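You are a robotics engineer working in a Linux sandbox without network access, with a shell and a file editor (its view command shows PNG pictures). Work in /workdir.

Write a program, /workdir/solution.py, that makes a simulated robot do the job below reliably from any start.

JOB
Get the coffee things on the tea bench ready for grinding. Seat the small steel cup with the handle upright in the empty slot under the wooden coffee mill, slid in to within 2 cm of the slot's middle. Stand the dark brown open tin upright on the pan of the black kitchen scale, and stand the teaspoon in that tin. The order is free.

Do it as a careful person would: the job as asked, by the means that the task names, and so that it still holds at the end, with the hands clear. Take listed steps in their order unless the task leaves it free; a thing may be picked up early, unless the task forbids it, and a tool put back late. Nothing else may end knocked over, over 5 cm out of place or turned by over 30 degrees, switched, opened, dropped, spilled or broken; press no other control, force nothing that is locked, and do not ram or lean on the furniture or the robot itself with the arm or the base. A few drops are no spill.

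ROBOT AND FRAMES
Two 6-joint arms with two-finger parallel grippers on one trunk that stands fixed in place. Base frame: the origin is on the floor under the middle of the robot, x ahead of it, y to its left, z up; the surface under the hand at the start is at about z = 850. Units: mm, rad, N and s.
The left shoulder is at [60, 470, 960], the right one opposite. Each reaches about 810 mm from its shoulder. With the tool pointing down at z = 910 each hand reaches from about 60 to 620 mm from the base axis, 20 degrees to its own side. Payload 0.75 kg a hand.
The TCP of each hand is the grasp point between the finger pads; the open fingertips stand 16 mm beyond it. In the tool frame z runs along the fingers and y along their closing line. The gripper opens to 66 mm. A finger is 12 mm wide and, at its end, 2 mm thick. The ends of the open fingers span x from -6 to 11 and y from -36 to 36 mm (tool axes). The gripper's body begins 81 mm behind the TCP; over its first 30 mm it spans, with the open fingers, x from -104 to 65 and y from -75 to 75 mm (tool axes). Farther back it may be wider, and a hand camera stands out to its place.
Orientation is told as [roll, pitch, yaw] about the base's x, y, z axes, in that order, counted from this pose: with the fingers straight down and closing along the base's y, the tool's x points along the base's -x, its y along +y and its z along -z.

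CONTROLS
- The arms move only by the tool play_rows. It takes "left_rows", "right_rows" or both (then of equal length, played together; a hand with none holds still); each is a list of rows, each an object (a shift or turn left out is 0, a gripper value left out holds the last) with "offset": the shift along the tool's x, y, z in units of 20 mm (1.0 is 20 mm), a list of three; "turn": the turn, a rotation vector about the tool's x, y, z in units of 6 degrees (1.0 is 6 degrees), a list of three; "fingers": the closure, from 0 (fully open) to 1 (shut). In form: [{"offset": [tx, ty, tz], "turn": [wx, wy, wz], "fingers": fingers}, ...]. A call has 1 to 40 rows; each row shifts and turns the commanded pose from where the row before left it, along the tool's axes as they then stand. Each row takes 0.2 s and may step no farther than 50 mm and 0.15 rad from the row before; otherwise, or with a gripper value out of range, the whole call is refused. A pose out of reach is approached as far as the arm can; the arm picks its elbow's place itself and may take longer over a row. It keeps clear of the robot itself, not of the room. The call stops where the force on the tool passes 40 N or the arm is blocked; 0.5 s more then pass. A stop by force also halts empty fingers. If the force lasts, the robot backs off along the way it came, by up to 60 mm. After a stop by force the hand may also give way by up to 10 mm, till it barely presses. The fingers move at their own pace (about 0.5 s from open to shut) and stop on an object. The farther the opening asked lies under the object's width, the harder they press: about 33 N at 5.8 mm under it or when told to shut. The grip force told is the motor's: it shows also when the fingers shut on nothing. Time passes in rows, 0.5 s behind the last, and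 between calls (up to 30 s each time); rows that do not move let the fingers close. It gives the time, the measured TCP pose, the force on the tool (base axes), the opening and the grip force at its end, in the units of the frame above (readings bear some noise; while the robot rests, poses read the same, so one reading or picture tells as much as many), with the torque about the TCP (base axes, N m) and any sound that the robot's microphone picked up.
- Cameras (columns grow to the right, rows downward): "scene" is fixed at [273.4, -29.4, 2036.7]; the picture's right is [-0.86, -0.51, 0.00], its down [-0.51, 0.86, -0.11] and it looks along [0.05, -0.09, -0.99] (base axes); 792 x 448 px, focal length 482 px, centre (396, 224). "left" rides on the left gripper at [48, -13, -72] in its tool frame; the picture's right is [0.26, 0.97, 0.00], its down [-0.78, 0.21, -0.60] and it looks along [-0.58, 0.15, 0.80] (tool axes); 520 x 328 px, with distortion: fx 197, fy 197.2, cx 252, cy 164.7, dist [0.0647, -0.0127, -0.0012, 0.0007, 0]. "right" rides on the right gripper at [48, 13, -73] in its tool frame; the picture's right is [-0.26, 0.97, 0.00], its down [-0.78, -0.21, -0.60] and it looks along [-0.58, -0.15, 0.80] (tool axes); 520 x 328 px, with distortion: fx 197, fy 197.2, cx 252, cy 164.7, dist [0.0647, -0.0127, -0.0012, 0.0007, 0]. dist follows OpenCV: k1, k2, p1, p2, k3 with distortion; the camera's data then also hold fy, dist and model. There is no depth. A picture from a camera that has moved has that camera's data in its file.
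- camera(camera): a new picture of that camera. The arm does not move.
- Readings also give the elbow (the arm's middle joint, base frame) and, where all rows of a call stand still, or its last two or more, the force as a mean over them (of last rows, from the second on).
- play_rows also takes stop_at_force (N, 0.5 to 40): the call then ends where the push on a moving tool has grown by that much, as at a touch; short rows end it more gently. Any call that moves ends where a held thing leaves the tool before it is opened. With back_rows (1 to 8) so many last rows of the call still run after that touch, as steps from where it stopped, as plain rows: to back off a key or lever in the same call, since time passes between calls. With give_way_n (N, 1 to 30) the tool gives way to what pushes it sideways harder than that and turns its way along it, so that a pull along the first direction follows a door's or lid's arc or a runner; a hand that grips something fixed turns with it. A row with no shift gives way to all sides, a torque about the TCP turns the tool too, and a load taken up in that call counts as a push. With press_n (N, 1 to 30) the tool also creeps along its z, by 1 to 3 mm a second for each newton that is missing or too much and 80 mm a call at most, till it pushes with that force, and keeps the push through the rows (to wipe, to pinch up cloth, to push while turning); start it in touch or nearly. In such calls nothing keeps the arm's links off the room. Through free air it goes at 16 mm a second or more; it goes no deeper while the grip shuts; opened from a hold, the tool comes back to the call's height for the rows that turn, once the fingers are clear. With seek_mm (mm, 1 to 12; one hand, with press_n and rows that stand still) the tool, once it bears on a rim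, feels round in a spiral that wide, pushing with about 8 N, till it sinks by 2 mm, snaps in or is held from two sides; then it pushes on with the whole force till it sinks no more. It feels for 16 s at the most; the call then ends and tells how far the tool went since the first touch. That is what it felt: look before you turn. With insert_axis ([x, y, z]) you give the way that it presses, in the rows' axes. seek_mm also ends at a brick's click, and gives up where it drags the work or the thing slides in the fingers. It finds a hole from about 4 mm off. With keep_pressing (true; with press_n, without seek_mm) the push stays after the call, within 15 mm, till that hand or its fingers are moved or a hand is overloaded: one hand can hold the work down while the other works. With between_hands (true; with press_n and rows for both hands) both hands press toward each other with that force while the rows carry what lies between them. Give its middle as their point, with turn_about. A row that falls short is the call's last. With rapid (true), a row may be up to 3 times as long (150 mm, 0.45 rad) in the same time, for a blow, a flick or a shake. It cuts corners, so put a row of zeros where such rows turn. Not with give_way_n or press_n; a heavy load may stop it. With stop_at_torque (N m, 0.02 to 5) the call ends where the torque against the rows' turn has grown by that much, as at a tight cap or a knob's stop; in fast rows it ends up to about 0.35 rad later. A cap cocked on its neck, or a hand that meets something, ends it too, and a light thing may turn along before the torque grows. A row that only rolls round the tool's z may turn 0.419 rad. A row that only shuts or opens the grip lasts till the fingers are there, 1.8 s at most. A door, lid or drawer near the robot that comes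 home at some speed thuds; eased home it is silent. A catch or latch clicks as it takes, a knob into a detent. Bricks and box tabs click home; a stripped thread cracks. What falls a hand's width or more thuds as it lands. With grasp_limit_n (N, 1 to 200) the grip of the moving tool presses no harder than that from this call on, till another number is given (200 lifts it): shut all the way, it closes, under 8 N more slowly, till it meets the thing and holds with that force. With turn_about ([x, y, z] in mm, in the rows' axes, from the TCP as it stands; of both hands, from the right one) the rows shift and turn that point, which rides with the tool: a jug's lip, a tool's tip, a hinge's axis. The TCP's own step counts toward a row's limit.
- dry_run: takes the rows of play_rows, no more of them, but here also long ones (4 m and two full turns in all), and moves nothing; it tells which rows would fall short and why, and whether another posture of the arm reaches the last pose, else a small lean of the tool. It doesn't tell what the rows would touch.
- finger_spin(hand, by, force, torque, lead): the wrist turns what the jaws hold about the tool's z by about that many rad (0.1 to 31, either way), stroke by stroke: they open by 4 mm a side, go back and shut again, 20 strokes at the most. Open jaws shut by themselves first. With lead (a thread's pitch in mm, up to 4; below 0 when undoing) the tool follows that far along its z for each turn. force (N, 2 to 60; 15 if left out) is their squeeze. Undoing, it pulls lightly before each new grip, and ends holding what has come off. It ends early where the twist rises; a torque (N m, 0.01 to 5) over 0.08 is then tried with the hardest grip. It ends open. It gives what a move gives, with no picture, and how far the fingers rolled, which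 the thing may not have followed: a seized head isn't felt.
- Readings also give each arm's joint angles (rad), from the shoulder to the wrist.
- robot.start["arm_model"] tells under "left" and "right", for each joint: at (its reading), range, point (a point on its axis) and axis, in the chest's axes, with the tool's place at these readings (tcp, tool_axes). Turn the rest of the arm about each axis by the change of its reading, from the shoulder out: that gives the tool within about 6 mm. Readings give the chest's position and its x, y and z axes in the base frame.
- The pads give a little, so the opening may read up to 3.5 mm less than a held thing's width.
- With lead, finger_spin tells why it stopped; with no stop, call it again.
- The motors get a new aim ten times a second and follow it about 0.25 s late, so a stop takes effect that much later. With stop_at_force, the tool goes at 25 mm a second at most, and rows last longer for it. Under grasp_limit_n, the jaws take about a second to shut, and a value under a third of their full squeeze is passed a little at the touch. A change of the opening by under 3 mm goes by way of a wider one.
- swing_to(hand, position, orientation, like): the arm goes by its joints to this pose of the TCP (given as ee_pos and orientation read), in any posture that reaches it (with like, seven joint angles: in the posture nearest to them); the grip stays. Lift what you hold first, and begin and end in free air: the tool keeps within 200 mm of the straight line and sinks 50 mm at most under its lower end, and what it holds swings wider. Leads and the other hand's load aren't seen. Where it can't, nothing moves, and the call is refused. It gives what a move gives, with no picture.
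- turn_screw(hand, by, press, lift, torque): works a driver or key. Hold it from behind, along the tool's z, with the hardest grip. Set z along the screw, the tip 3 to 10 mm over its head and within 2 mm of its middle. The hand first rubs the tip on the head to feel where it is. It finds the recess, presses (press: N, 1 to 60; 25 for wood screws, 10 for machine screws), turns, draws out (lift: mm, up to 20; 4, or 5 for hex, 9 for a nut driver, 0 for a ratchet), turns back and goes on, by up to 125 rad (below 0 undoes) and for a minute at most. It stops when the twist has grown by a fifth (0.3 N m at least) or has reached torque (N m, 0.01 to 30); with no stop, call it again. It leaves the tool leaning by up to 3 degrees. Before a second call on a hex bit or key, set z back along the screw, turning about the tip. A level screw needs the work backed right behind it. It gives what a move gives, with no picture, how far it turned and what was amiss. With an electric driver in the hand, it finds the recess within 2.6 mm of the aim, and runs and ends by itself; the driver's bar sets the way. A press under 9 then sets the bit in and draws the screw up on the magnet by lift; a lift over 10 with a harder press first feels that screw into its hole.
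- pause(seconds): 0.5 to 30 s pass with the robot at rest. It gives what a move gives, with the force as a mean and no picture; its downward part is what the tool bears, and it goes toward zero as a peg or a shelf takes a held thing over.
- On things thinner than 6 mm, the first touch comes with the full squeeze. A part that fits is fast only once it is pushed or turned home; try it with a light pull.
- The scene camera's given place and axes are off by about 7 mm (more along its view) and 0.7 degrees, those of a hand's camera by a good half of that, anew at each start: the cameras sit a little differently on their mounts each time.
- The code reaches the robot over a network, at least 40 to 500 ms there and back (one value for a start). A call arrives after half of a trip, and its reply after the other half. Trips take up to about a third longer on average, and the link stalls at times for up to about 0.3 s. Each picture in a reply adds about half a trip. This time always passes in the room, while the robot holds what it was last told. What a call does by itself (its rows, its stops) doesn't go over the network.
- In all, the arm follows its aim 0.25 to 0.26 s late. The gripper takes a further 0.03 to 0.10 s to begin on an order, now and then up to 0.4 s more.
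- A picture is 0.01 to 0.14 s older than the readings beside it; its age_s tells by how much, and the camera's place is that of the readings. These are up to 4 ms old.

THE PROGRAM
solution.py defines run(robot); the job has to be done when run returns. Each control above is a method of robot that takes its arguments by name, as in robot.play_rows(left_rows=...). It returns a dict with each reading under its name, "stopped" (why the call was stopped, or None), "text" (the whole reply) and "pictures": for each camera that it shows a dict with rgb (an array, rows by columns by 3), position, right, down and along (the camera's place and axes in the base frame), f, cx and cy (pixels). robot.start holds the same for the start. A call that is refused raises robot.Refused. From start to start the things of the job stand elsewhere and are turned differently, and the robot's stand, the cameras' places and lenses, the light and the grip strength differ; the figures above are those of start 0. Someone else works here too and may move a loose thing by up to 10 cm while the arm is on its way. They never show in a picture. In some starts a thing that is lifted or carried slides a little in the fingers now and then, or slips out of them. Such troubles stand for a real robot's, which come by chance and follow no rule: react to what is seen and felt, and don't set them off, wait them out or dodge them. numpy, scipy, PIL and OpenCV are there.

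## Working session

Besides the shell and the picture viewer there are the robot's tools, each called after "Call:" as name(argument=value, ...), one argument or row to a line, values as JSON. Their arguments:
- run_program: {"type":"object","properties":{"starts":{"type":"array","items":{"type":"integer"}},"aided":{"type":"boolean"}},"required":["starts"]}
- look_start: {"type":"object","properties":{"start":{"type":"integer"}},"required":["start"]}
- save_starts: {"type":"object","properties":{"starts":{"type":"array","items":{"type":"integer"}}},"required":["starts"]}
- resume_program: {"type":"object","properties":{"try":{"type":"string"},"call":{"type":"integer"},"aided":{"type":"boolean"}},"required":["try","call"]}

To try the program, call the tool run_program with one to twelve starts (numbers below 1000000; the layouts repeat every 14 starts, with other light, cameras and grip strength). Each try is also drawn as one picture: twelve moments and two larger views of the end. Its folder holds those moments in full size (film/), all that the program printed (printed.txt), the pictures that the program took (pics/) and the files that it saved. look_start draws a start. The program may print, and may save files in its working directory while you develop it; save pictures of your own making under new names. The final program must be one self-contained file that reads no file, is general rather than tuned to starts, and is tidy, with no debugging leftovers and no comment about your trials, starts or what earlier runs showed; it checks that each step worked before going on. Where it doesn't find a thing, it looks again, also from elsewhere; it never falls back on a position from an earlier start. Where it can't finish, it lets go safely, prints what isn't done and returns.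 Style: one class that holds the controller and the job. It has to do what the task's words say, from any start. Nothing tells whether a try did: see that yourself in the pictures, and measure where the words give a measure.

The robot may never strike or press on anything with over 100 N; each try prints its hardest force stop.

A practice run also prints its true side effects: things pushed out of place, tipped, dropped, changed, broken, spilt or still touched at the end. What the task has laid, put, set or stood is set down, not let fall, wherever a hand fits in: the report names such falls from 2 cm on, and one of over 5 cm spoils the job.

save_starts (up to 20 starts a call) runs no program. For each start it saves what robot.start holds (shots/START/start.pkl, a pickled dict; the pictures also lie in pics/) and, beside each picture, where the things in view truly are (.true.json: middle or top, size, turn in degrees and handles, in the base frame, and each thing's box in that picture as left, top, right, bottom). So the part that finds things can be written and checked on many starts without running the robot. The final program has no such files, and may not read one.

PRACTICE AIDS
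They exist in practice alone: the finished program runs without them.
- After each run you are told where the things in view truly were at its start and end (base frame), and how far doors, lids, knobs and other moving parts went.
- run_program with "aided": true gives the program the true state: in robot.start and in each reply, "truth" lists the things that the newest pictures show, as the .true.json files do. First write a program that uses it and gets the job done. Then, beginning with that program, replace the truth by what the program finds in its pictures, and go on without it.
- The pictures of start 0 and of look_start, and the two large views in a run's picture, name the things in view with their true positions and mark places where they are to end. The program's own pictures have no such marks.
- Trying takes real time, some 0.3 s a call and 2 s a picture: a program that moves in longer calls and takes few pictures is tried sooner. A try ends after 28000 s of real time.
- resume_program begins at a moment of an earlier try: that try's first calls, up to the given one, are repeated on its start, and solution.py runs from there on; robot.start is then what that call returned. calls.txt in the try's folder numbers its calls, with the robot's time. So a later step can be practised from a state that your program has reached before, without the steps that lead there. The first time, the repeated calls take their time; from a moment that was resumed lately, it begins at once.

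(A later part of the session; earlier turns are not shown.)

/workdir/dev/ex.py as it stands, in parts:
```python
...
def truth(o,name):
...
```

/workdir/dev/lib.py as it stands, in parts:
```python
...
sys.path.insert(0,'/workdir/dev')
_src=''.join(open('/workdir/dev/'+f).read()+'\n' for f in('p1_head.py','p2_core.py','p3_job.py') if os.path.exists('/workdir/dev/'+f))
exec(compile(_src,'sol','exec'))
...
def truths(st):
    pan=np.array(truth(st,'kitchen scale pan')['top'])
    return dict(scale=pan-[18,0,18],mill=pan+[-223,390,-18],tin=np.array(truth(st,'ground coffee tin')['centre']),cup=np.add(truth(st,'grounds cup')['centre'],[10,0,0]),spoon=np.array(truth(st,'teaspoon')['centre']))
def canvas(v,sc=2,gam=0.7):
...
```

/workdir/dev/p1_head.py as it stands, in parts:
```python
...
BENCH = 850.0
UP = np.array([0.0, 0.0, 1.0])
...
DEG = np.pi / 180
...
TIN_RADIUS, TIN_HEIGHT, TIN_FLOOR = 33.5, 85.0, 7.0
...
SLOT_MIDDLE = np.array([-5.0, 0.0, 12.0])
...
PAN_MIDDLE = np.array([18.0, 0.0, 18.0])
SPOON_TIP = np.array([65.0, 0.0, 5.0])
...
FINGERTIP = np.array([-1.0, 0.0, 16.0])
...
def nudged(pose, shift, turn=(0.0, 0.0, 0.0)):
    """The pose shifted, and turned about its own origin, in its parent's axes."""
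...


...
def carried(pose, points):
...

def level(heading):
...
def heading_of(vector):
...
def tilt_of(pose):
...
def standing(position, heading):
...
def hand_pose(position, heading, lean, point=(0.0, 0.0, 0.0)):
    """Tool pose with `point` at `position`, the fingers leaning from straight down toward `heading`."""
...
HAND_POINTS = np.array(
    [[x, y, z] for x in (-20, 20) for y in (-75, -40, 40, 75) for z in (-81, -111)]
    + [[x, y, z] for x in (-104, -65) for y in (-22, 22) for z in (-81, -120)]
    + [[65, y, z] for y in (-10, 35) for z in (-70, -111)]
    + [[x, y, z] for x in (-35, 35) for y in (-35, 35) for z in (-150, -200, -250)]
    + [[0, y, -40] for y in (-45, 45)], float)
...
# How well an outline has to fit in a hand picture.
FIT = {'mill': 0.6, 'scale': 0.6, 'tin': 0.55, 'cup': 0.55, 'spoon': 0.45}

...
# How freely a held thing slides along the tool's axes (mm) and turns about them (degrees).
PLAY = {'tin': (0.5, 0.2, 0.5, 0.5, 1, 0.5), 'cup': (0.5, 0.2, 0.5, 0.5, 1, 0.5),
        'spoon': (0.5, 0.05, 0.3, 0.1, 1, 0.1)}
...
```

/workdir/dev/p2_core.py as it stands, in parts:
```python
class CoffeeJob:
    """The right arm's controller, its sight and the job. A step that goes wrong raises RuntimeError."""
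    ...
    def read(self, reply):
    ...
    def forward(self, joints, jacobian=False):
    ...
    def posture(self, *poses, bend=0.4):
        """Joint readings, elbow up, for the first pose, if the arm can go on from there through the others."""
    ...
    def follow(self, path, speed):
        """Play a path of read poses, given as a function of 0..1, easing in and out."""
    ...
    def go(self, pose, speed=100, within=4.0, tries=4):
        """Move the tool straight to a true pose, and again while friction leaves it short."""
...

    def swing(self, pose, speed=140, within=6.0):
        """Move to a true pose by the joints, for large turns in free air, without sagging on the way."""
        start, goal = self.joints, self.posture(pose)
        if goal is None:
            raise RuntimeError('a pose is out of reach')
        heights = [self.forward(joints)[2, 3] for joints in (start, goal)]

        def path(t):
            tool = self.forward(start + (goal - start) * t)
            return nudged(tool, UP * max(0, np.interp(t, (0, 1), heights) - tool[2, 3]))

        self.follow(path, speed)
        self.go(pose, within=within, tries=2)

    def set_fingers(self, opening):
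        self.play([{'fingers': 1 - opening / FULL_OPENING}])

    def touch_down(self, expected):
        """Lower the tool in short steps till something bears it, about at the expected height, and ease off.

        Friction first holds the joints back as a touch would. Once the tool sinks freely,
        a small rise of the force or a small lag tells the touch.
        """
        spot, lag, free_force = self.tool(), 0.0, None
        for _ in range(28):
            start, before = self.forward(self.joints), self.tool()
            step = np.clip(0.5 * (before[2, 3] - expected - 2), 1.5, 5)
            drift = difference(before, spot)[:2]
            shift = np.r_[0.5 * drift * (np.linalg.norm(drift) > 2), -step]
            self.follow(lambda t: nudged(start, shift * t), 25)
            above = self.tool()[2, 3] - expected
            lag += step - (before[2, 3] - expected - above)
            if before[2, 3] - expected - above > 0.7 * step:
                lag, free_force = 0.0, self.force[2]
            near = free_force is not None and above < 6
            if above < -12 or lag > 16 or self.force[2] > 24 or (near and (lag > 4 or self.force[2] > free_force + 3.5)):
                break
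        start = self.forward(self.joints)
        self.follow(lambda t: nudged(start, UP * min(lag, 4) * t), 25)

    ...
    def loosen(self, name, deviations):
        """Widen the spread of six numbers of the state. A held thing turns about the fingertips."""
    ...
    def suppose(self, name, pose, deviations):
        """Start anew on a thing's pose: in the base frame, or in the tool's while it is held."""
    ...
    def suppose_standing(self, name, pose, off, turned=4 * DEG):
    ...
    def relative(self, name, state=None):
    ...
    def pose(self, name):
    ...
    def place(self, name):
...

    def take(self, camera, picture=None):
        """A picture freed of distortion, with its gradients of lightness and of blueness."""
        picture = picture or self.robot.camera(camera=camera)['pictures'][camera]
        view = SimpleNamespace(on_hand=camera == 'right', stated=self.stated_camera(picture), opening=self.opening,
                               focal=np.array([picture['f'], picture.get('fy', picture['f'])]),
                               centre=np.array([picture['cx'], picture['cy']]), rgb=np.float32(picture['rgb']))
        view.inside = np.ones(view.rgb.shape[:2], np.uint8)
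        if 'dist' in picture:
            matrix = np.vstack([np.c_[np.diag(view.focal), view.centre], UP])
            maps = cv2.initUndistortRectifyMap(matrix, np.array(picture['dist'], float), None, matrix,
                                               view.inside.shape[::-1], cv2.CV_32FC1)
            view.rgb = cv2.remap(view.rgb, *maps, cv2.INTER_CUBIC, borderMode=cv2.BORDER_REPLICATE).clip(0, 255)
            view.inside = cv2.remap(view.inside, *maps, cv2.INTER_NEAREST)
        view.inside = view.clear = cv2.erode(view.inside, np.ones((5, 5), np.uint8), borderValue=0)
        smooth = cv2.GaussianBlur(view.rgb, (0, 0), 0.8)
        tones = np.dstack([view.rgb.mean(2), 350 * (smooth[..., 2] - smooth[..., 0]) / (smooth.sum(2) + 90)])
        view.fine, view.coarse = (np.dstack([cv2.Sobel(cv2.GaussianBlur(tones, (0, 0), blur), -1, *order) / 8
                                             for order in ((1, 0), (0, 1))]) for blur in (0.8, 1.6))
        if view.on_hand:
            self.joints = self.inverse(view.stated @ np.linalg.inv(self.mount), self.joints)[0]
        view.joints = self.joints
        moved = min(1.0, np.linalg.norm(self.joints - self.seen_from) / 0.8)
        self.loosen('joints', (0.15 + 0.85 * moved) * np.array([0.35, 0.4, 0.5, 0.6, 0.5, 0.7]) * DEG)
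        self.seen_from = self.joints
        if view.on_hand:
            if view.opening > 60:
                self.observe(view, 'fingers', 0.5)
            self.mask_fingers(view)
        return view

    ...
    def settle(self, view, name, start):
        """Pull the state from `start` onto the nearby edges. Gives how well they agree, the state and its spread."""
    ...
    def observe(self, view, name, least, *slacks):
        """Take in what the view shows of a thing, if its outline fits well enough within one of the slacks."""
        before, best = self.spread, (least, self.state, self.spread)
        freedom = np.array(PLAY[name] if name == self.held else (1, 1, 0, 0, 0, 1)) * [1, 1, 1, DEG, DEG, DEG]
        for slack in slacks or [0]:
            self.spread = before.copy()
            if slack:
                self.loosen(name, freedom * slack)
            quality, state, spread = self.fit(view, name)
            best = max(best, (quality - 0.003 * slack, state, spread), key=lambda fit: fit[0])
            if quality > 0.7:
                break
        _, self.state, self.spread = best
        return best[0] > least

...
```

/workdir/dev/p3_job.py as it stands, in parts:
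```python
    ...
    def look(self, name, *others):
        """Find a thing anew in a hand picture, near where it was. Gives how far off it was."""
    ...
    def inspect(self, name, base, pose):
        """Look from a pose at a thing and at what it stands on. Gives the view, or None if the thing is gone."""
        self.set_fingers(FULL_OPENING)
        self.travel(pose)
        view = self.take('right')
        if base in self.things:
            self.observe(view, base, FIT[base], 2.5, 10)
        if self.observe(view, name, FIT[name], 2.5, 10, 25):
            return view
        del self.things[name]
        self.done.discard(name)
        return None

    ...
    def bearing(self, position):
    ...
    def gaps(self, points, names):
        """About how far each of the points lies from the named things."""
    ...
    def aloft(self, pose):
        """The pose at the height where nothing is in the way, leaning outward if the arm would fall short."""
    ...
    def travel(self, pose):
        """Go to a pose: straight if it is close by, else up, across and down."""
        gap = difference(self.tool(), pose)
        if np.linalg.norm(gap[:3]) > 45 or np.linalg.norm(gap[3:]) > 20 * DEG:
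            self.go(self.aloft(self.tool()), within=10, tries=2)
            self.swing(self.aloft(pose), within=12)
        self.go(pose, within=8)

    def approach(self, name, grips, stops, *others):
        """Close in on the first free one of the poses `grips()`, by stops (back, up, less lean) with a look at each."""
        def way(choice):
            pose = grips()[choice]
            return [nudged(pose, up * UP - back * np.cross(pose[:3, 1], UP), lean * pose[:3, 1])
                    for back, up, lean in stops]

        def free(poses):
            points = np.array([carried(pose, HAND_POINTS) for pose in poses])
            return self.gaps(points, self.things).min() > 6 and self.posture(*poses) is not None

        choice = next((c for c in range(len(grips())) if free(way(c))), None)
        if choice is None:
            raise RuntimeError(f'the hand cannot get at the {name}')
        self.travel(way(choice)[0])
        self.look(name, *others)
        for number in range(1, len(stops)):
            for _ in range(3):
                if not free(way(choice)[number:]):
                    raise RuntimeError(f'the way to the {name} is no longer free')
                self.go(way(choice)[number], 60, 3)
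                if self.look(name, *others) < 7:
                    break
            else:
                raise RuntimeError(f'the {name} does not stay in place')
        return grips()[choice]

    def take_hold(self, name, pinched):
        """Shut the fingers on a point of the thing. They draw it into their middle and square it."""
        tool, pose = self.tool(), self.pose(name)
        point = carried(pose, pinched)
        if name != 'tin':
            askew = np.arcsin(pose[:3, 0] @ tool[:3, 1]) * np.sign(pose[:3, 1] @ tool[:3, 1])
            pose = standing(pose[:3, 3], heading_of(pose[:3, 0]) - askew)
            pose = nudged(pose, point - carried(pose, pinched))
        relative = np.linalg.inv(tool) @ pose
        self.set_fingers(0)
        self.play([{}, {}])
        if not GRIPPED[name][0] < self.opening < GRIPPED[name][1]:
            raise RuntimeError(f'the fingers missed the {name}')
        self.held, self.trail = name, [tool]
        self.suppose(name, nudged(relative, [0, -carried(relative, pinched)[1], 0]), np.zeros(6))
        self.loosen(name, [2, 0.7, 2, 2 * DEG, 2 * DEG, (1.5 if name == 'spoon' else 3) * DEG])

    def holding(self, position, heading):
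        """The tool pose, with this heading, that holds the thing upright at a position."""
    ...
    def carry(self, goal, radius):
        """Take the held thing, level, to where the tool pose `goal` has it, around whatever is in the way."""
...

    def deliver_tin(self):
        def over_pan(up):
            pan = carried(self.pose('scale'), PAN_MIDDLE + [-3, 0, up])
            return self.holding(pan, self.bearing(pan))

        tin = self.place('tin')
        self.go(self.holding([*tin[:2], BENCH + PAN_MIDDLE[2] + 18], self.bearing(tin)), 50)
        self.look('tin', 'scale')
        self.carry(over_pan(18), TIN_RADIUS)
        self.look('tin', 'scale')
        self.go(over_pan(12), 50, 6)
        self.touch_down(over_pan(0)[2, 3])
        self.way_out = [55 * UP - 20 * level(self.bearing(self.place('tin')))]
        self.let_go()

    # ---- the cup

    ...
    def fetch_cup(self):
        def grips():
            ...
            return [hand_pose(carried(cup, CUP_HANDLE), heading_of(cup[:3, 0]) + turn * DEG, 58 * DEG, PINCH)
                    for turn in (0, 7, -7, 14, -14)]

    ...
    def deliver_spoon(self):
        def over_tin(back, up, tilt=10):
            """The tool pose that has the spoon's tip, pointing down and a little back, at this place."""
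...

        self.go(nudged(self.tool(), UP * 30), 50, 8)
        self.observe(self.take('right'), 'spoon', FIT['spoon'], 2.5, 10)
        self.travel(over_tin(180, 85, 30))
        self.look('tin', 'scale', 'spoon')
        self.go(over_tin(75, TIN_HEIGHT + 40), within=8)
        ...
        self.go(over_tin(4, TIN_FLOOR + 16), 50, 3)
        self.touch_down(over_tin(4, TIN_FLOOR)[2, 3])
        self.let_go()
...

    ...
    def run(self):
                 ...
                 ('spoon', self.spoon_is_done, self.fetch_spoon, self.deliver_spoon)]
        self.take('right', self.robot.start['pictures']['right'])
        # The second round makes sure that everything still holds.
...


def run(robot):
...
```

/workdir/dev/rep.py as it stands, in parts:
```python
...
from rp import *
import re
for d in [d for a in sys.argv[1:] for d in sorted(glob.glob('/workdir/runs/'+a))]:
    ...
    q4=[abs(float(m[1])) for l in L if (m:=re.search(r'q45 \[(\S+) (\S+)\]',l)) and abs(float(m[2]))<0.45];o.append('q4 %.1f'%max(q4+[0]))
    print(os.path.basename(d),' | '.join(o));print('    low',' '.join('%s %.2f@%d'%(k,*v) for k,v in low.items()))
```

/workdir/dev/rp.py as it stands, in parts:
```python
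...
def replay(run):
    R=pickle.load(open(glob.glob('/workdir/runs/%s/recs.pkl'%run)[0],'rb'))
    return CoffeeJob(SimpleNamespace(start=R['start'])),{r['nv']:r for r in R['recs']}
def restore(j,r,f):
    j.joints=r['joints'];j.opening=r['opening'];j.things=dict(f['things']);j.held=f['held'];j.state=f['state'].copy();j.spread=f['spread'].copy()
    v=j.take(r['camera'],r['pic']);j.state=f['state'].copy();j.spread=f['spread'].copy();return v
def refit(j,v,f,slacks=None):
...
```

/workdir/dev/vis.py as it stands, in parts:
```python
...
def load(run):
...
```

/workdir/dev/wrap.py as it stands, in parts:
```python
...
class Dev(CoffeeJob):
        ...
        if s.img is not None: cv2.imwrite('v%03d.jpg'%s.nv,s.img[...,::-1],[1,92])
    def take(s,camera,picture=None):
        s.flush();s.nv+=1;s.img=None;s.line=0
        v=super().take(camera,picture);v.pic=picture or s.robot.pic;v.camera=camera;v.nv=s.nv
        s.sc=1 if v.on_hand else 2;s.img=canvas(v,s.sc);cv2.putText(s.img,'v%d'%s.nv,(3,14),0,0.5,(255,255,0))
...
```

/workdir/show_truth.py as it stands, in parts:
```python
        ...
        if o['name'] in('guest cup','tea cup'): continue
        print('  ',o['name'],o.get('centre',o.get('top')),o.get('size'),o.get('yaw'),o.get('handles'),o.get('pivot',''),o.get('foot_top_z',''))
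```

```bash
cd /workdir/dev; export OMP_NUM_THREADS=1 OPENBLAS_NUM_THREADS=1; cat > t13.py <<'E'
# held fits against the truth, for several PLAY settings
from rp import *
import lib
from multiprocessing import Pool
cv2.setNumThreads(1)
N={'tin':'ground coffee tin','cup':'grounds cup','spoon':'teaspoon'}
name=sys.argv[1];plays=eval(sys.argv[2])
def one(run):
    j,R=replay(run);out=[]
    for nv,r in R.items():
        for f in r['fits']:
            if f['held']!=f['name'] or f['name']!=name: continue
            t=[t for t in r['truth'] or [] if t['name']==N[name]]
            if not t: continue
            t=t[0];o='%s v%d w%.1f truth z%.0f t%d '%(run[4:],nv,r['opening'],t['foot_top_z'][0],t['tilt'])
            for pl in plays:
                lib.PLAY[name]=pl;v=restore(j,r,f);ok=j.observe(v,name,0.3,2.5,10);P=j.pose(name)
                q=j.settle(v,name,j.state)[0]
                low=P[2,3]-{'tin':33.5,'cup':35.6,'spoon':0}[name]*np.sin(tilt_of(P))
                o+='| q%.2f z%.0f t%.0f '%(q,low,np.degrees(tilt_of(P)))
            out.append(o)
    return out
runs=[os.path.basename(d) for a in sys.argv[3:] for d in sorted(glob.glob('/workdir/runs/'+a))]
with Pool(2) as p: print('\n'.join(sum(p.map(one,runs),[])))
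E
python3 t13.py tin '[(.5,.2,.5,.5,1,.5),(1,.2,1,.5,1,.5),(1,.1,1,.7,1,.7),(1,.05,1,.3,1,.3)]' '013*' '012*'
```

```text
start10 v7 w4.5 truth z884 t6 | q0.69 z886 t9 | q0.70 z886 t9 | q0.68 z885 t9 | q0.59 z881 t6 
start10 v8 w2.2 truth z868 t0 | q0.65 z868 t12 | q0.67 z868 t6 | q0.67 z868 t7 | q0.60 z871 t14 
start2 v7 w4.0 truth z887 t2 | q0.68 z884 t4 | q0.68 z884 t4 | q0.68 z884 t4 | q0.68 z884 t4 
start2 v8 w4.0 truth z890 t1 | q0.62 z886 t1 | q0.63 z881 t3 | q0.62 z886 t1 | q0.66 z879 t4 
start3 v12 w3.3 truth z886 t5 | q0.72 z883 t6 | q0.69 z885 t5 | q0.69 z883 t6 | q0.65 z884 t5 
start3 v13 w3.3 truth z887 t3 | q0.71 z888 t3 | q0.71 z888 t3 | q0.70 z888 t3 | q0.70 z888 t3 
start5 v7 w3.6 truth z886 t3 | q0.63 z884 t5 | q0.63 z884 t5 | q0.63 z884 t5 | q0.63 z884 t5 
start5 v8 w3.6 truth z886 t2 | q0.62 z883 t1 | q0.65 z883 t2 | q0.62 z882 t1 | q0.64 z883 t2 
start6 v7 w4.6 truth z886 t2 | q0.70 z885 t2 | q0.71 z885 t2 | q0.71 z885 t2 | q0.72 z885 t2 
start6 v8 w4.6 truth z887 t1 | q0.72 z885 t1 | q0.72 z885 t1 | q0.72 z885 t1 | q0.72 z885 t1 
start8 v7 w3.1 truth z887 t4 | q0.66 z885 t3 | q0.68 z889 t9 | q0.66 z885 t6 | q0.68 z884 t3 
start8 v8 w3.1 truth z887 t1 | q0.67 z884 t1 | q0.67 z884 t1 | q0.67 z884 t1 | q0.68 z884 t1 
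start1 v7 w3.2 truth z887 t4 | q0.65 z885 t4 | q0.65 z885 t4 | q0.61 z884 t4 | q0.65 z885 t4 
start1 v8 w3.2 truth z886 t2 | q0.65 z885 t4 | q0.65 z885 t4 | q0.65 z885 t3 | q0.61 z884 t1 
```

```bash
cd /workdir/dev; python3 - <<'E'
p=open('p1_head.py').read()
p=p.replace("FIT = {'mill': 0.6, 'scale': 0.6, 'tin': 0.55, 'cup': 0.55, 'spoon': 0.45}","FIT = {'mill': 0.58, 'scale': 0.58, 'tin': 0.48, 'cup': 0.57, 'spoon': 0.45}")
p=p.replace("PLAY = {'tin': (0.5, 0.2, 0.5, 0.5, 1, 0.5), 'cup': (0.5, 0.2, 0.5, 0.5, 1, 0.5),","PLAY = {'tin': (0.8, 0.15, 0.8, 0.6, 1, 0.6), 'cup': (0.5, 0.2, 0.5, 0.5, 1, 0.5),")
open('p1_head.py','w').write(p)

p=open('p2_core.py').read()
a=p.index("    def swing(");b=p.index("    def set_fingers(")
p=p[:a]+'''    def arc(self, pose):
        """The path of read poses on which the joints turn evenly to a true pose, kept from sagging."""
        start, goal = self.joints, self.posture(pose)
        if goal is None:
            raise RuntimeError('a pose is out of reach')
        heights = [self.forward(joints)[2, 3] for joints in (start, goal)]

        def path(t):
            tool = self.forward(start + (goal - start) * t)
            return nudged(tool, UP * max(0, np.interp(t, (0, 1), heights) - tool[2, 3]))

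        return path

    def swing(self, pose, speed=140, within=10):
        """Move to a true pose by the joints, for large turns in free air."""
        self.follow(self.arc(pose), speed)
        self.go(pose, within=within, tries=2)

'''+p[b:]
p=p.replace("def touch_down(self, expected):","def touch_down(self, expected, beyond=12):")
p=p.replace("""            near = free_force is not None and above < 6
            if above < -12 or lag > 16 or self.force[2] > 24 or (near and (lag > 4 or self.force[2] > free_force + 3.5)):
                break
""","""            touched = free_force is not None and above < 6 and (lag > 4 or self.force[2] > free_force + 3.5)
            if touched or above < -beyond or lag > 16 or self.force[2] > 24:
                break
""")
p=p.replace("quality - 0.003 * slack","quality - 0.004 * slack")
p=p.replace("""        picture = picture or self.robot.camera(camera=camera)['pictures'][camera]
""","""        reply = reply or self.robot.camera(camera=camera)
        self.read(reply)
        picture = reply['pictures'][camera]
""").replace("def take(self, camera, picture=None):","def take(self, camera, reply=None):")
open('p2_core.py','w').write(p)

p=open('p3_job.py').read()
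p=p.replace("self.swing(self.aloft(pose), within=12)","self.swing(self.aloft(pose))")
p=p.replace("if self.observe(view, name, FIT[name], 2.5, 10, 25):","if self.observe(view, name, 0.48, 2.5, 10, 25):")
p=p.replace("self.take('right', self.robot.start['pictures']['right'])","self.take('right', self.robot.start)")
p=p.replace("self.loosen(name, [2, 0.7, 2, 2 * DEG, 2 * DEG, (1.5 if name == 'spoon' else 3) * DEG])","self.loosen(name, [2, 0.7, 2, *np.array({'tin': (3, 3, 3), 'cup': (2, 2, 3), 'spoon': (2, 2, 1.5)}[name]) * DEG])")
a=p.index("    def deliver_tin(");b=p.index("        self.way_out = [55 * UP")
p=p[:a]+'''    def deliver_tin(self):
        def over_pan(*offset):
            spot = carried(self.pose('scale'), PAN_MIDDLE + offset)
            return self.holding(spot, self.bearing(spot))

        tin = self.place('tin')
        self.go(self.holding([*tin[:2], BENCH + PAN_MIDDLE[2] + 20], self.bearing(tin)), 50)
        self.look('tin', 'scale')
        # It comes in over the display, clear of the tare button.
        self.carry(over_pan(-175, 10, 20), TIN_RADIUS)
        self.look('tin', 'scale')
        self.go(over_pan(-6, 0, 18), 70, 6)
        self.look('tin', 'scale')
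        self.go(over_pan(-4, 0, 12), 50, 6)
        self.touch_down(over_pan(-4, 0, 0)[2, 3])
'''+p[b:]
p=p.replace("""        self.go(nudged(self.tool(), UP * 30), 50, 8)
        self.observe(self.take('right'), 'spoon', FIT['spoon'], 2.5, 10)
        self.travel(over_tin(180, 85, 30))
""","""        self.go(nudged(self.tool(), UP * 32), 50, 6)
        self.observe(self.take('right'), 'spoon', FIT['spoon'], 2.5, 10)
        # It is turned round low over the bench where nothing is in the way.
        low = over_tin(300, self.tool()[2, 3] - 16 - self.place('tin')[2], 90)
        if self.clear_swing(low):
            self.swing(low)
            self.go(over_tin(180, 85, 30), within=8)
        else:
            self.travel(over_tin(180, 85, 30))
""")
p=p.replace("self.touch_down(over_tin(4, TIN_FLOOR)[2, 3])","self.touch_down(over_tin(4, TIN_FLOOR)[2, 3], beyond=6)")
p=p.replace("""    def approach(self""","""    def clear_swing(self, pose):
        \"\"\"Whether the hand and what it holds can swing to a pose without coming near anything.\"\"\"
        path = self.arc(pose)
        error = self.tool() @ np.linalg.inv(path(0))
        shape = np.vstack([HAND_POINTS, carried(self.relative(self.held), np.linspace(-SPOON_TIP, SPOON_TIP, 6))])
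        points = np.array([carried(error @ path(t), shape) for t in np.linspace(0, 1, 30)])
        return self.gaps(points, set(self.things) - {self.held, 'scale'}).min() > 30

    def approach(self""")
open('p3_job.py','w').write(p)

p=open('wrap.py').read()
p=p.replace("def take(s,camera,picture=None):","def take(s,camera,reply=None):").replace("v=super().take(camera,picture);v.pic=picture or s.robot.pic;","v=super().take(camera,reply);v.pic=reply['pictures'][camera] if reply else s.robot.pic;")
open('wrap.py','w').write(p)
p=open('rp.py').read()
p=p.replace("v=j.take(r['camera'],r['pic'])","v=j.take(r['camera'],{'pictures':{r['camera']:r['pic']},'right_joint angles':np.insert(r['joints'],2,0),'right_gripper_width':r['opening'],'right_wrist_force':[0,0,0]})")
open('rp.py','w').write(p)
E
cat > t14.py <<'E'
from lib import *
import json
for s in range(14):
    st=pickle.load(open('/workdir/shots/%d/start.pkl'%s,'rb'));st['truth']=json.load(open('/workdir/shots/%d/pics/000_scene.true.json'%s));T=truths(st)
    j=CoffeeJob(SimpleNamespace(start=st));H=dict(scale=0,mill=0,tin=0,cup=0,spoon=np.radians(truth(st,'teaspoon')['yaw']))
    for n in H: j.suppose_standing(n,standing([*T[n][:2],850],H[n]),1)
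    j.suppose_standing('tin',standing(T['scale']+[15,0,18],0),1);j.suppose_standing('cup',standing(T['mill']+SLOT_MIDDLE,0),1);sp=j.pose('spoon')
    gs=[hand_pose(carried(sp,[-36,0,0]), heading_of(-sp[:3, 0]) + turn * DEG, lean * DEG, FINGERTIP) for turn in (0, 8, -8, 16, -16) for lean in (-12, -22)]
    g=next(g for g in gs if j.posture(nudged(g,110*UP-80*np.cross(g[:3,1],UP)),g) is not None)
    j.joints=j.posture(nudged(g,32*UP));j.held='spoon';j.suppose('spoon',np.linalg.inv(gs[0])@sp,np.zeros(6))
    tin,spoon=j.place('tin'),j.relative('spoon');lean=np.arctan2(spoon[0, 0], spoon[2, 0])-90*DEG
    low=hand_pose(tin-300*level(j.bearing(tin))+UP*(j.tool()[2,3]-16-tin[2]),j.bearing(tin),lean,carried(spoon,SPOON_TIP))
    path=j.arc(low);tips=np.array([carried(path(t)@spoon,SPOON_TIP) for t in np.linspace(0,1,20)]);tcp=np.array([path(t)[:3,3] for t in np.linspace(0,1,20)])
    print(s,j.clear_swing(low),j.tool()[:3,3],low[:3,3],'tip z',tips[:,2].min().round(),tips[:,2].max().round(),'edge',(tips[:,0].min()-T['mill'][0]+181).round(),(tips[:,1].min()-T['mill'][1]+519).round(),'tcp',tcp.min(0)[:2],tcp.max(0)[:2])
E
export OMP_NUM_THREADS=1 OPENBLAS_NUM_THREADS=1; python3 t14.py
```

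```text
0 True [ 351.14 -323.43  897.86] [ 439.82 -370.02  892.72] tip z 875.0 887.0 edge 111.0 3.0 tcp [ 351.14 -370.02] [ 439.82 -323.43]
1 True [ 315.53 -377.15  897.86] [ 488.87 -366.29  892.72] tip z 882.0 889.0 edge 104.0 -16.0 tcp [ 315.53 -377.15] [ 488.87 -362.13]
2 True [ 330.   -421.88  897.86] [ 439.84 -370.12  892.72] tip z 882.0 887.0 edge 81.0 53.0 tcp [ 330.   -421.88] [ 439.84 -370.12]
3 True [ 330.96 -389.08  897.87] [ 439.82 -370.02  892.72] tip z 878.0 887.0 edge 110.0 -30.0 tcp [ 330.96 -389.08] [ 439.81 -370.02]
4 True [ 386.01 -327.7   897.86] [ 439.84 -370.11  892.72] tip z 881.0 887.0 edge 110.0 16.0 tcp [ 386.01 -370.11] [ 439.84 -327.7 ]
5 True [ 315.8  -214.34  897.86] [ 488.87 -366.26  892.72] tip z 875.0 887.0 edge 108.0 49.0 tcp [ 315.8  -366.26] [ 488.87 -214.34]
6 True [ 374.66 -326.5   897.86] [ 488.85 -366.21  892.72] tip z 882.0 887.0 edge 27.0 59.0 tcp [ 374.66 -366.21] [ 488.85 -326.5 ]
7 True [ 370.   -273.88  897.86] [ 488.88 -366.32  892.72] tip z 876.0 887.0 edge 80.0 58.0 tcp [ 370.   -366.32] [ 488.88 -273.88]
8 True [ 405.15 -390.48  897.87] [ 488.87 -366.28  892.73] tip z 879.0 887.0 edge 93.0 58.0 tcp [ 405.15 -390.48] [ 488.87 -366.28]
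9 True [ 297.12 -363.    897.86] [ 488.86 -366.24  892.72] tip z 882.0 890.0 edge 103.0 -4.0 tcp [ 297.12 -366.24] [ 488.86 -351.55]
10 True [ 435.06 -192.33  897.86] [ 439.83 -370.09  892.72] tip z 882.0 887.0 edge 103.0 53.0 tcp [ 435.06 -370.09] [ 448.97 -192.33]
11 True [ 367.51 -243.03  897.86] [ 488.87 -366.26  892.72] tip z 882.0 887.0 edge -13.0 58.0 tcp [ 367.51 -366.26] [ 488.87 -243.03]
12 True [ 379.65 -312.38  897.86] [ 485.86 -401.31  892.72] tip z 882.0 887.0 edge 34.0 81.0 tcp [ 379.65 -401.31] [ 485.86 -312.38]
13 True [ 438.33 -402.79  897.86] [ 488.87 -366.28  892.72] tip z 870.0 887.0 edge 109.0 -39.0 tcp [ 438.33 -402.79] [ 488.87 -366.28]
```

```bash
cd /workdir/dev; export OMP_NUM_THREADS=1 OPENBLAS_NUM_THREADS=1; sed -i "s/set(self.things) - {self.held, 'scale'}).min() > 30/set(self.things) - {self.held}).min() > 25/; s/for turn in (0, 7, -7, 14, -14)\]/for turn in (0, 7, -7, 14, -14, 22, -22)]/" p3_job.py; python3 t14.py | awk '{printf "%s ",$2}'; python3 t12.py | grep cup; cat > truthend.py <<'E'
# the true end state from the last pictures that show each thing
from rp import *
def ends(run):
    j,R=replay(run);T={}
    for nv,r in R.items():
        for t in r['truth'] or []: T[t['name']]=t
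    if 'coffee mill crank' not in T: return 'no truth'
    mill=np.array(T['coffee mill crank']['pivot']);c=T['grounds cup'];tin=T['ground coffee tin'];sp=T['teaspoon'];pan=np.array(T['kitchen scale pan']['top'])
    return 'cup %s z%d t%d tin %s z%d t%d spoon %s z%d t%d'%(np.int32(np.add(c['centre'],[10,0,0])-mill+[5,0,0])[:2],c['foot_top_z'][0],c['tilt'],np.int32(tin['centre']-pan)[:2],tin['foot_top_z'][0],tin['tilt'],np.int32(np.subtract(sp['centre'],tin['centre']))[:2],sp['centre'][2],sp['tilt'])
E
sed -i "s/^import re$/import re\nfrom truthend import ends/; s/;print('    low'/;print('    end',ends(os.path.basename(d)));print('    low'/" rep.py
```

```text
True True True True True True True True True True True True True True cup 328 blocked 3 [(8, 124, -104), (8, 134, -120), (11, 144, -108)]
```

Call:
run_program(
  starts=[9,10,12,13,14,15,16,17],
  aided=true,
)

```text
start 9: the program ran to its end; ended at 2 s after 2 calls; force stops 0; side effects: none; picture: runs/014_start9/film.png
truly, at the start (base frame, mm): grounds cup middle [321.0, -44.0, 878.0], turned -90.0 degrees; ground coffee tin middle [493.0, -300.0, 892.0], turned 75.0 degrees; kitchen scale pan top [683.0, -320.0, 868.0], turned -90.0 degrees; teaspoon middle [335.0, -369.0, 852.0], turned -9.0 degrees; guest cup middle [625.0, 470.0, 882.0], turned -90.0 degrees; kitchen scale tare button middle [579.0, -375.0, 869.0], slid to -0.0 (shut 0.0, open 2.0); tea cup middle [610.0, 310.0, 889.0], turned -90.0 degrees; guest cup middle [625.0, 610.0, 882.0], turned -90.0 degrees; serving tray middle [685.0, 540.0, 859.0], turned -90.0 degrees; tea cup middle [710.0, 310.0, 889.0], turned -90.0 degrees; wooden saucer middle [735.0, 470.0, 863.0], turned -90.0 degrees; kitchen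 scale middle [665.0, -320.0, 859.0], turned -90.0 degrees; wooden saucer middle [735.0, 610.0, 863.0], turned -90.0 degrees; matcha bowl middle [630.0, 170.0, 885.0], turned -90.0 degrees; coffee mill crank middle [460.0, 8.0, 1036.0], turned to -0.0 degrees (shut 0.0, open 360.0)
truly, at the end (base frame, mm): grounds cup middle [321.0, -44.0, 878.0], turned -90.0 degrees; ground coffee tin middle [493.0, -300.0, 892.0], turned 75.0 degrees; kitchen scale pan top [683.0, -320.0, 868.0], turned -90.0 degrees; teaspoon middle [335.0, -369.0, 852.0], turned -9.0 degrees; guest cup middle [625.0, 470.0, 882.0], turned -90.0 degrees; tea cup middle [610.0, 310.0, 889.0], turned -90.0 degrees; guest cup middle [625.0, 610.0, 882.0], turned -90.0 degrees; serving tray middle [685.0, 540.0, 859.0], turned -90.0 degrees; kitchen scale tare button middle [579.0, -375.0, 869.0], slid to -0.0 (shut 0.0, open 2.0); tea cup middle [710.0, 310.0, 889.0], turned -90.0 degrees; wooden saucer middle [735.0, 470.0, 863.0], turned -90.0 degrees; wooden saucer middle [735.0, 610.0, 863.0], turned -90.0 degrees; matcha bowl middle [630.0, 170.0, 885.0], turned -90.0 degrees
truly, parts that move: kitchen scale tare button slides from 0 (shut) to 2 (open) mm: -0 at the start, -0 to -0 on the way, -0 at the end; coffee mill crank turns from 0 (shut) to 360 (open) degrees: -0 at the start, -0 to -0 on the way, -0 at the end
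Traceback (most recent call last):
  File "/workdir/dev/wrap.py", line 24, in take
    v=super().take(camera,reply);v.pic=reply['pictures'][camera] if reply else s.robot.pic;v.camera=camera;v.nv=s.nv
  File "sol", line 501, in take
  File "sol", line 319, in read
KeyError: 'right_joint angles'

start 10: the program ran to its end; ended at 2 s after 2 calls; force stops 0; side effects: none; picture: runs/014_start10/film.png
truly, at the start (base frame, mm): grounds cup middle [319.0, -65.0, 878.0], turned -90.0 degrees; ground coffee tin middle [431.0, -283.0, 892.0], turned 74.0 degrees; kitchen scale pan top [633.0, -320.0, 868.0], turned -90.0 degrees; teaspoon middle [397.0, -197.0, 852.0], turned -173.0 degrees; guest cup middle [575.0, 470.0, 882.0], turned -90.0 degrees; kitchen scale tare button middle [529.0, -375.0, 869.0], slid to -0.0 (shut 0.0, open 2.0); tea cup middle [560.0, 310.0, 889.0], turned -90.0 degrees; guest cup middle [575.0, 610.0, 882.0], turned -90.0 degrees; serving tray middle [635.0, 540.0, 859.0], turned -90.0 degrees; kitchen scale middle [615.0, -320.0, 859.0], turned -90.0 degrees; wooden saucer middle [685.0, 470.0, 863.0], turned -90.0 degrees; tea cup middle [660.0, 310.0, 889.0], turned -90.0 degrees; wooden saucer middle [685.0, 610.0, 863.0], turned -90.0 degrees; matcha bowl middle [580.0, 170.0, 885.0], turned -90.0 degrees; coffee mill crank middle [410.0, 8.0, 1036.0], turned to -0.0 degrees (shut 0.0, open 360.0)
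truly, at the end (base frame, mm): grounds cup middle [319.0, -65.0, 878.0], turned -90.0 degrees; ground coffee tin middle [431.0, -283.0, 892.0], turned 74.0 degrees; kitchen scale pan top [633.0, -320.0, 868.0], turned -90.0 degrees; teaspoon middle [397.0, -197.0, 852.0], turned -173.0 degrees; guest cup middle [575.0, 470.0, 882.0], turned -90.0 degrees; tea cup middle [560.0, 310.0, 889.0], turned -90.0 degrees; guest cup middle [575.0, 610.0, 882.0], turned -90.0 degrees; serving tray middle [635.0, 540.0, 859.0], turned -90.0 degrees; kitchen scale tare button middle [529.0, -375.0, 869.0], slid to -0.0 (shut 0.0, open 2.0); wooden saucer middle [685.0, 470.0, 863.0], turned -90.0 degrees; tea cup middle [660.0, 310.0, 889.0], turned -90.0 degrees; wooden saucer middle [685.0, 610.0, 863.0], turned -90.0 degrees; matcha bowl middle [580.0, 170.0, 885.0], turned -90.0 degrees
truly, parts that move: kitchen scale tare button slides from 0 (shut) to 2 (open) mm: -0 at the start, -0 to -0 on the way, -0 at the end; coffee mill crank turns from 0 (shut) to 360 (open) degrees: -0 at the start, -0 to -0 on the way, -0 at the end
Traceback (most recent call last):
  File "/workdir/dev/wrap.py", line 24, in take
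    v=super().take(camera,reply);v.pic=reply['pictures'][camera] if reply else s.robot.pic;v.camera=camera;v.nv=s.nv
  File "sol", line 501, in take
  File "sol", line 319, in read
KeyError: 'right_joint angles'

start 12: the program ran to its end; ended at 3 s after 2 calls; force stops 0; side effects: none; picture: runs/014_start12/film.png
truly, at the start (base frame, mm): grounds cup middle [448.0, -125.0, 878.0], turned -90.0 degrees; ground coffee tin middle [467.0, -269.0, 892.0], turned 177.0 degrees; kitchen scale pan top [683.0, -370.0, 868.0], turned -90.0 degrees; teaspoon middle [355.0, -283.0, 852.0], turned 130.0 degrees; coffee mill crank middle [460.0, -42.0, 1036.0], turned to -0.0 degrees (shut 0.0, open 360.0); guest cup middle [625.0, 420.0, 882.0], turned -90.0 degrees; guest cup middle [625.0, 560.0, 882.0], turned -90.0 degrees; kitchen scale tare button middle [579.0, -425.0, 869.0], slid to -0.0 (shut 0.0, open 2.0)
truly, at the end (base frame, mm): grounds cup middle [448.0, -125.0, 878.0], turned -90.0 degrees; ground coffee tin middle [467.0, -269.0, 892.0], turned 177.0 degrees; kitchen scale pan top [683.0, -370.0, 868.0], turned -90.0 degrees; teaspoon middle [355.0, -283.0, 852.0], turned 130.0 degrees; green tea button middle [-50.0, -688.0, 1075.0], slid to -0.0 (shut 0.0, open 3.0); kitchen scale tare button middle [579.0, -425.0, 869.0], slid to -0.0 (shut 0.0, open 2.0); guest cup middle [625.0, 420.0, 882.0], turned -90.0 degrees; guest cup middle [625.0, 560.0, 882.0], turned -90.0 degrees
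truly, parts that move: coffee mill crank turns from 0 (shut) to 360 (open) degrees: -0 at the start, -0 to -0 on the way, -0 at the end; kitchen scale tare button slides from 0 (shut) to 2 (open) mm: -0 at the start, -0 to -0 on the way, -0 at the end; green tea button slides from 0 (shut) to 3 (open) mm: -0 at the start, -0 to -0 on the way, -0 at the end
Traceback (most recent call last):
  File "/workdir/dev/wrap.py", line 24, in take
    v=super().take(camera,reply);v.pic=reply['pictures'][camera] if reply else s.robot.pic;v.camera=camera;v.nv=s.nv
  File "sol", line 501, in take
  File "sol", line 319, in read
KeyError: 'right_joint angles'

start 13: the program ran to its end; ended at 2 s after 2 calls; force stops 0; side effects: none; picture: runs/014_start13/film.png
truly, at the start (base frame, mm): grounds cup middle [378.0, -89.0, 878.0], turned -90.0 degrees; ground coffee tin middle [491.0, -242.0, 892.0], turned -160.0 degrees; kitchen scale pan top [683.0, -320.0, 868.0], turned -90.0 degrees; teaspoon middle [475.0, -414.0, 852.0], turned -17.0 degrees; kitchen scale tare button middle [579.0, -375.0, 869.0], slid to -0.0 (shut 0.0, open 2.0); guest cup middle [625.0, 470.0, 882.0], turned -90.0 degrees; tea cup middle [610.0, 310.0, 889.0], turned -90.0 degrees; guest cup middle [625.0, 610.0, 882.0], turned -90.0 degrees; kitchen scale middle [665.0, -320.0, 859.0], turned -90.0 degrees; serving tray middle [685.0, 540.0, 859.0], turned -90.0 degrees; tea cup middle [710.0, 310.0, 889.0], turned -90.0 degrees; wooden saucer middle [735.0, 470.0, 863.0], turned -90.0 degrees; wooden saucer middle [735.0, 610.0, 863.0], turned -90.0 degrees; matcha bowl middle [630.0, 170.0, 885.0], turned -90.0 degrees
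truly, at the end (base frame, mm): grounds cup middle [378.0, -89.0, 878.0], turned -90.0 degrees; ground coffee tin middle [491.0, -242.0, 892.0], turned -160.0 degrees; kitchen scale pan top [683.0, -320.0, 868.0], turned -90.0 degrees; teaspoon middle [475.0, -414.0, 852.0], turned -17.0 degrees; guest cup middle [625.0, 470.0, 882.0], turned -90.0 degrees; tea cup middle [610.0, 310.0, 889.0], turned -90.0 degrees; guest cup middle [625.0, 610.0, 882.0], turned -90.0 degrees; serving tray middle [685.0, 540.0, 859.0], turned -90.0 degrees; kitchen scale tare button middle [579.0, -375.0, 869.0], slid to -0.0 (shut 0.0, open 2.0); tea cup middle [710.0, 310.0, 889.0], turned -90.0 degrees; wooden saucer middle [735.0, 470.0, 863.0], turned -90.0 degrees; wooden saucer middle [735.0, 610.0, 863.0], turned -90.0 degrees; matcha bowl middle [630.0, 170.0, 885.0], turned -90.0 degrees
truly, parts that move: kitchen scale tare button slides from 0 (shut) to 2 (open) mm: -0 at the start, -0 to -0 on the way, -0 at the end; green tea button slides from 0 (shut) to 3 (open) mm: -0 at the start, -0 to -0 on the way, -0 at the end
Traceback (most recent call last):
  File "/workdir/dev/wrap.py", line 24, in take
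    v=super().take(camera,reply);v.pic=reply['pictures'][camera] if reply else s.robot.pic;v.camera=camera;v.nv=s.nv
  File "sol", line 501, in take
  File "sol", line 319, in read
KeyError: 'right_joint angles'

start 14: the program ran to its end; ended at 2 s after 2 calls; force stops 0; side effects: none; picture: runs/014_start14/film.png
truly, at the start (base frame, mm): grounds cup middle [406.0, -58.0, 878.0], turned -90.0 degrees; ground coffee tin middle [369.0, -245.0, 892.0], turned 55.0 degrees; kitchen scale pan top [633.0, -320.0, 868.0], turned -90.0 degrees; teaspoon middle [388.0, -334.0, 852.0], turned -16.0 degrees; kitchen scale tare button middle [529.0, -375.0, 869.0], slid to -0.0 (shut 0.0, open 2.0); guest cup middle [575.0, 470.0, 882.0], turned -90.0 degrees; kitchen scale middle [615.0, -320.0, 859.0], turned -90.0 degrees; coffee mill crank middle [410.0, 8.0, 1036.0], turned to -0.0 degrees (shut 0.0, open 360.0); tea cup middle [560.0, 310.0, 889.0], turned -90.0 degrees; guest cup middle [575.0, 610.0, 882.0], turned -90.0 degrees
truly, at the end (base frame, mm): grounds cup middle [406.0, -58.0, 878.0], turned -90.0 degrees; ground coffee tin middle [369.0, -245.0, 892.0], turned 55.0 degrees; kitchen scale pan top [633.0, -320.0, 868.0], turned -90.0 degrees; teaspoon middle [388.0, -334.0, 852.0], turned -16.0 degrees; kitchen scale tare button middle [529.0, -375.0, 869.0], slid to -0.0 (shut 0.0, open 2.0); guest cup middle [575.0, 470.0, 882.0], turned -90.0 degrees; tea cup middle [560.0, 310.0, 889.0], turned -90.0 degrees; guest cup middle [575.0, 610.0, 882.0], turned -90.0 degrees
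truly, parts that move: kitchen scale tare button slides from 0 (shut) to 2 (open) mm: -0 at the start, -0 to -0 on the way, -0 at the end; coffee mill crank turns from 0 (shut) to 360 (open) degrees: -0 at the start, -0 to -0 on the way, -0 at the end
Traceback (most recent call last):
  File "/workdir/dev/wrap.py", line 24, in take
    v=super().take(camera,reply);v.pic=reply['pictures'][camera] if reply else s.robot.pic;v.camera=camera;v.nv=s.nv
  File "sol", line 501, in take
  File "sol", line 319, in read
KeyError: 'right_joint angles'

start 15: the program ran to its end; ended at 3 s after 2 calls; force stops 0; side effects: none; picture: runs/014_start15/film.png
truly, at the start (base frame, mm): grounds cup middle [419.0, -81.0, 878.0], turned -90.0 degrees; ground coffee tin middle [376.0, -248.0, 892.0], turned 108.0 degrees; kitchen scale pan top [683.0, -320.0, 868.0], turned -90.0 degrees; teaspoon middle [352.0, -389.0, 852.0], turned -18.0 degrees; guest cup middle [625.0, 470.0, 882.0], turned -90.0 degrees; kitchen scale tare button middle [579.0, -375.0, 869.0], slid to -0.0 (shut 0.0, open 2.0); tea cup middle [610.0, 310.0, 889.0], turned -90.0 degrees; coffee mill crank middle [460.0, 8.0, 1036.0], turned to -0.0 degrees (shut 0.0, open 360.0); guest cup middle [625.0, 610.0, 882.0], turned -90.0 degrees; serving tray middle [685.0, 540.0, 859.0], turned -90.0 degrees; kitchen scale middle [665.0, -320.0, 859.0], turned -90.0 degrees; tea cup middle [710.0, 310.0, 889.0], turned -90.0 degrees; wooden saucer middle [735.0, 470.0, 863.0], turned -90.0 degrees; wooden saucer middle [735.0, 610.0, 863.0], turned -90.0 degrees; matcha bowl middle [630.0, 170.0, 885.0], turned -90.0 degrees
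truly, at the end (base frame, mm): grounds cup middle [419.0, -81.0, 878.0], turned -90.0 degrees; ground coffee tin middle [376.0, -248.0, 892.0], turned 108.0 degrees; kitchen scale pan top [683.0, -320.0, 868.0], turned -90.0 degrees; teaspoon middle [352.0, -389.0, 852.0], turned -18.0 degrees; guest cup middle [625.0, 470.0, 882.0], turned -90.0 degrees; tea cup middle [610.0, 310.0, 889.0], turned -90.0 degrees; guest cup middle [625.0, 610.0, 882.0], turned -90.0 degrees; green tea button middle [-50.0, -638.0, 1075.0], slid to -0.0 (shut 0.0, open 3.0); serving tray middle [685.0, 540.0, 859.0], turned -90.0 degrees; kitchen scale tare button middle [579.0, -375.0, 869.0], slid to -0.0 (shut 0.0, open 2.0); tea cup middle [710.0, 310.0, 889.0], turned -90.0 degrees; wooden saucer middle [735.0, 470.0, 863.0], turned -90.0 degrees; wooden saucer middle [735.0, 610.0, 863.0], turned -90.0 degrees; matcha bowl middle [630.0, 170.0, 885.0], turned -90.0 degrees
truly, parts that move: kitchen scale tare button slides from 0 (shut) to 2 (open) mm: -0 at the start, -0 to -0 on the way, -0 at the end; coffee mill crank turns from 0 (shut) to 360 (open) degrees: -0 at the start, -0 to -0 on the way, -0 at the end; green tea button slides from 0 (shut) to 3 (open) mm: -0 at the start, -0 to -0 on the way, -0 at the end
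Traceback (most recent call last):
  File "/workdir/dev/wrap.py", line 24, in take
    v=super().take(camera,reply);v.pic=reply['pictures'][camera] if reply else s.robot.pic;v.camera=camera;v.nv=s.nv
  File "sol", line 501, in take
  File "sol", line 319, in read
KeyError: 'right_joint angles'

start 16: the program ran to its end; ended at 2 s after 2 calls; force stops 0; side effects: none; picture: runs/014_start16/film.png
truly, at the start (base frame, mm): grounds cup middle [440.0, -207.0, 878.0], turned -90.0 degrees; ground coffee tin middle [435.0, -358.0, 892.0], turned 15.0 degrees; kitchen scale pan top [633.0, -320.0, 868.0], turned -90.0 degrees; teaspoon middle [336.0, -384.0, 852.0], turned 81.0 degrees; guest cup middle [575.0, 470.0, 882.0], turned -90.0 degrees; kitchen scale tare button middle [529.0, -375.0, 869.0], slid to -0.0 (shut 0.0, open 2.0); tea cup middle [560.0, 310.0, 889.0], turned -90.0 degrees; guest cup middle [575.0, 610.0, 882.0], turned -90.0 degrees; serving tray middle [635.0, 540.0, 859.0], turned -90.0 degrees; kitchen scale middle [615.0, -320.0, 859.0], turned -90.0 degrees; wooden saucer middle [685.0, 470.0, 863.0], turned -90.0 degrees; tea cup middle [660.0, 310.0, 889.0], turned -90.0 degrees; wooden saucer middle [685.0, 610.0, 863.0], turned -90.0 degrees; matcha bowl middle [580.0, 170.0, 885.0], turned -90.0 degrees; coffee mill crank middle [410.0, 8.0, 1036.0], turned to -0.0 degrees (shut 0.0, open 360.0)
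truly, at the end (base frame, mm): grounds cup middle [440.0, -207.0, 878.0], turned -90.0 degrees; ground coffee tin middle [435.0, -358.0, 892.0], turned 15.0 degrees; kitchen scale pan top [633.0, -320.0, 868.0], turned -90.0 degrees; teaspoon middle [336.0, -384.0, 852.0], turned 81.0 degrees; guest cup middle [575.0, 470.0, 882.0], turned -90.0 degrees; tea cup middle [560.0, 310.0, 889.0], turned -90.0 degrees; guest cup middle [575.0, 610.0, 882.0], turned -90.0 degrees; serving tray middle [635.0, 540.0, 859.0], turned -90.0 degrees; kitchen scale tare button middle [529.0, -375.0, 869.0], slid to -0.0 (shut 0.0, open 2.0); wooden saucer middle [685.0, 470.0, 863.0], turned -90.0 degrees; tea cup middle [660.0, 310.0, 889.0], turned -90.0 degrees; wooden saucer middle [685.0, 610.0, 863.0], turned -90.0 degrees; matcha bowl middle [580.0, 170.0, 885.0], turned -90.0 degrees
truly, parts that move: kitchen scale tare button slides from 0 (shut) to 2 (open) mm: -0 at the start, -0 to -0 on the way, -0 at the end; coffee mill crank turns from 0 (shut) to 360 (open) degrees: -0 at the start, -0 to -0 on the way, -0 at the end; green tea button slides from 0 (shut) to 3 (open) mm: -0 at the start, -0 to -0 on the way, -0 at the end
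Traceback (most recent call last):
  File "/workdir/dev/wrap.py", line 24, in take
    v=super().take(camera,reply);v.pic=reply['pictures'][camera] if reply else s.robot.pic;v.camera=camera;v.nv=s.nv
  File "sol", line 501, in take
  File "sol", line 319, in read
KeyError: 'right_joint angles'

start 17: the program ran to its end; ended at 3 s after 2 calls; force stops 0; side effects: none; picture: runs/014_start17/film.png
truly, at the start (base frame, mm): grounds cup middle [342.0, -59.0, 878.0], turned -90.0 degrees; ground coffee tin middle [374.0, -281.0, 892.0], turned -177.0 degrees; kitchen scale pan top [633.0, -320.0, 868.0], turned -90.0 degrees; teaspoon middle [368.0, -399.0, 852.0], turned -16.0 degrees; kitchen scale tare button middle [529.0, -375.0, 869.0], slid to -0.0 (shut 0.0, open 2.0); guest cup middle [575.0, 470.0, 882.0], turned -90.0 degrees; tea cup middle [560.0, 310.0, 889.0], turned -90.0 degrees; guest cup middle [575.0, 610.0, 882.0], turned -90.0 degrees; kitchen scale middle [615.0, -320.0, 859.0], turned -90.0 degrees; serving tray middle [635.0, 540.0, 859.0], turned -90.0 degrees; wooden saucer middle [685.0, 470.0, 863.0], turned -90.0 degrees; tea cup middle [660.0, 310.0, 889.0], turned -90.0 degrees; coffee mill crank middle [410.0, 8.0, 1036.0], turned to -0.0 degrees (shut 0.0, open 360.0); wooden saucer middle [685.0, 610.0, 863.0], turned -90.0 degrees; matcha bowl middle [580.0, 170.0, 885.0], turned -90.0 degrees; table cloth middle [595.0, -104.0, 851.0], its own corners [[511.0, -19.0, 851.0], [515.0, -184.0, 852.0], [671.0, -185.0, 851.0], [667.0, -19.0, 853.0]], 100% lying open
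truly, at the end (base frame, mm): grounds cup middle [342.0, -59.0, 878.0], turned -90.0 degrees; ground coffee tin middle [374.0, -281.0, 892.0], turned -177.0 degrees; kitchen scale pan top [633.0, -320.0, 868.0], turned -90.0 degrees; teaspoon middle [368.0, -399.0, 852.0], turned -16.0 degrees; guest cup middle [575.0, 470.0, 882.0], turned -90.0 degrees; tea cup middle [560.0, 310.0, 889.0], turned -90.0 degrees; guest cup middle [575.0, 610.0, 882.0], turned -90.0 degrees; serving tray middle [635.0, 540.0, 859.0], turned -90.0 degrees; kitchen scale tare button middle [529.0, -375.0, 869.0], slid to -0.0 (shut 0.0, open 2.0); wooden saucer middle [685.0, 470.0, 863.0], turned -90.0 degrees; tea cup middle [660.0, 310.0, 889.0], turned -90.0 degrees; wooden saucer middle [685.0, 610.0, 863.0], turned -90.0 degrees; green tea button middle [-100.0, -638.0, 1075.0], slid to -0.0 (shut 0.0, open 3.0); matcha bowl middle [580.0, 170.0, 885.0], turned -90.0 degrees
truly, parts that move: kitchen scale tare button slides from 0 (shut) to 2 (open) mm: -0 at the start, -0 to -0 on the way, -0 at the end; coffee mill crank turns from 0 (shut) to 360 (open) degrees: -0 at the start, -0 to -0 on the way, -0 at the end; green tea button slides from 0 (shut) to 3 (open) mm: -0 at the start, -0 to -0 on the way, -0 at the end
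Traceback (most recent call last):
  File "/workdir/dev/wrap.py", line 24, in take
    v=super().take(camera,reply);v.pic=reply['pictures'][camera] if reply else s.robot.pic;v.camera=camera;v.nv=s.nv
  File "sol", line 501, in take
  File "sol", line 319, in read
KeyError: 'right_joint angles'
```

```bash
cd /workdir/dev; export OMP_NUM_THREADS=1 OPENBLAS_NUM_THREADS=1; python3 rep.py '014*'
```

```text
Traceback (most recent call last):
  File "/workdir/dev/rep.py", line 23, in <module>
    F=[(np.linalg.norm([float(x) for x in m[1].split()]),l.split()[0]) for l in L if (m:=re.search(r' F \[(.*?)\]',l))];o.append('Fmax %.0f@%s'%max(F))
                                                                                                                                                ~~~^^^
ValueError: max() iterable argument is empty
```

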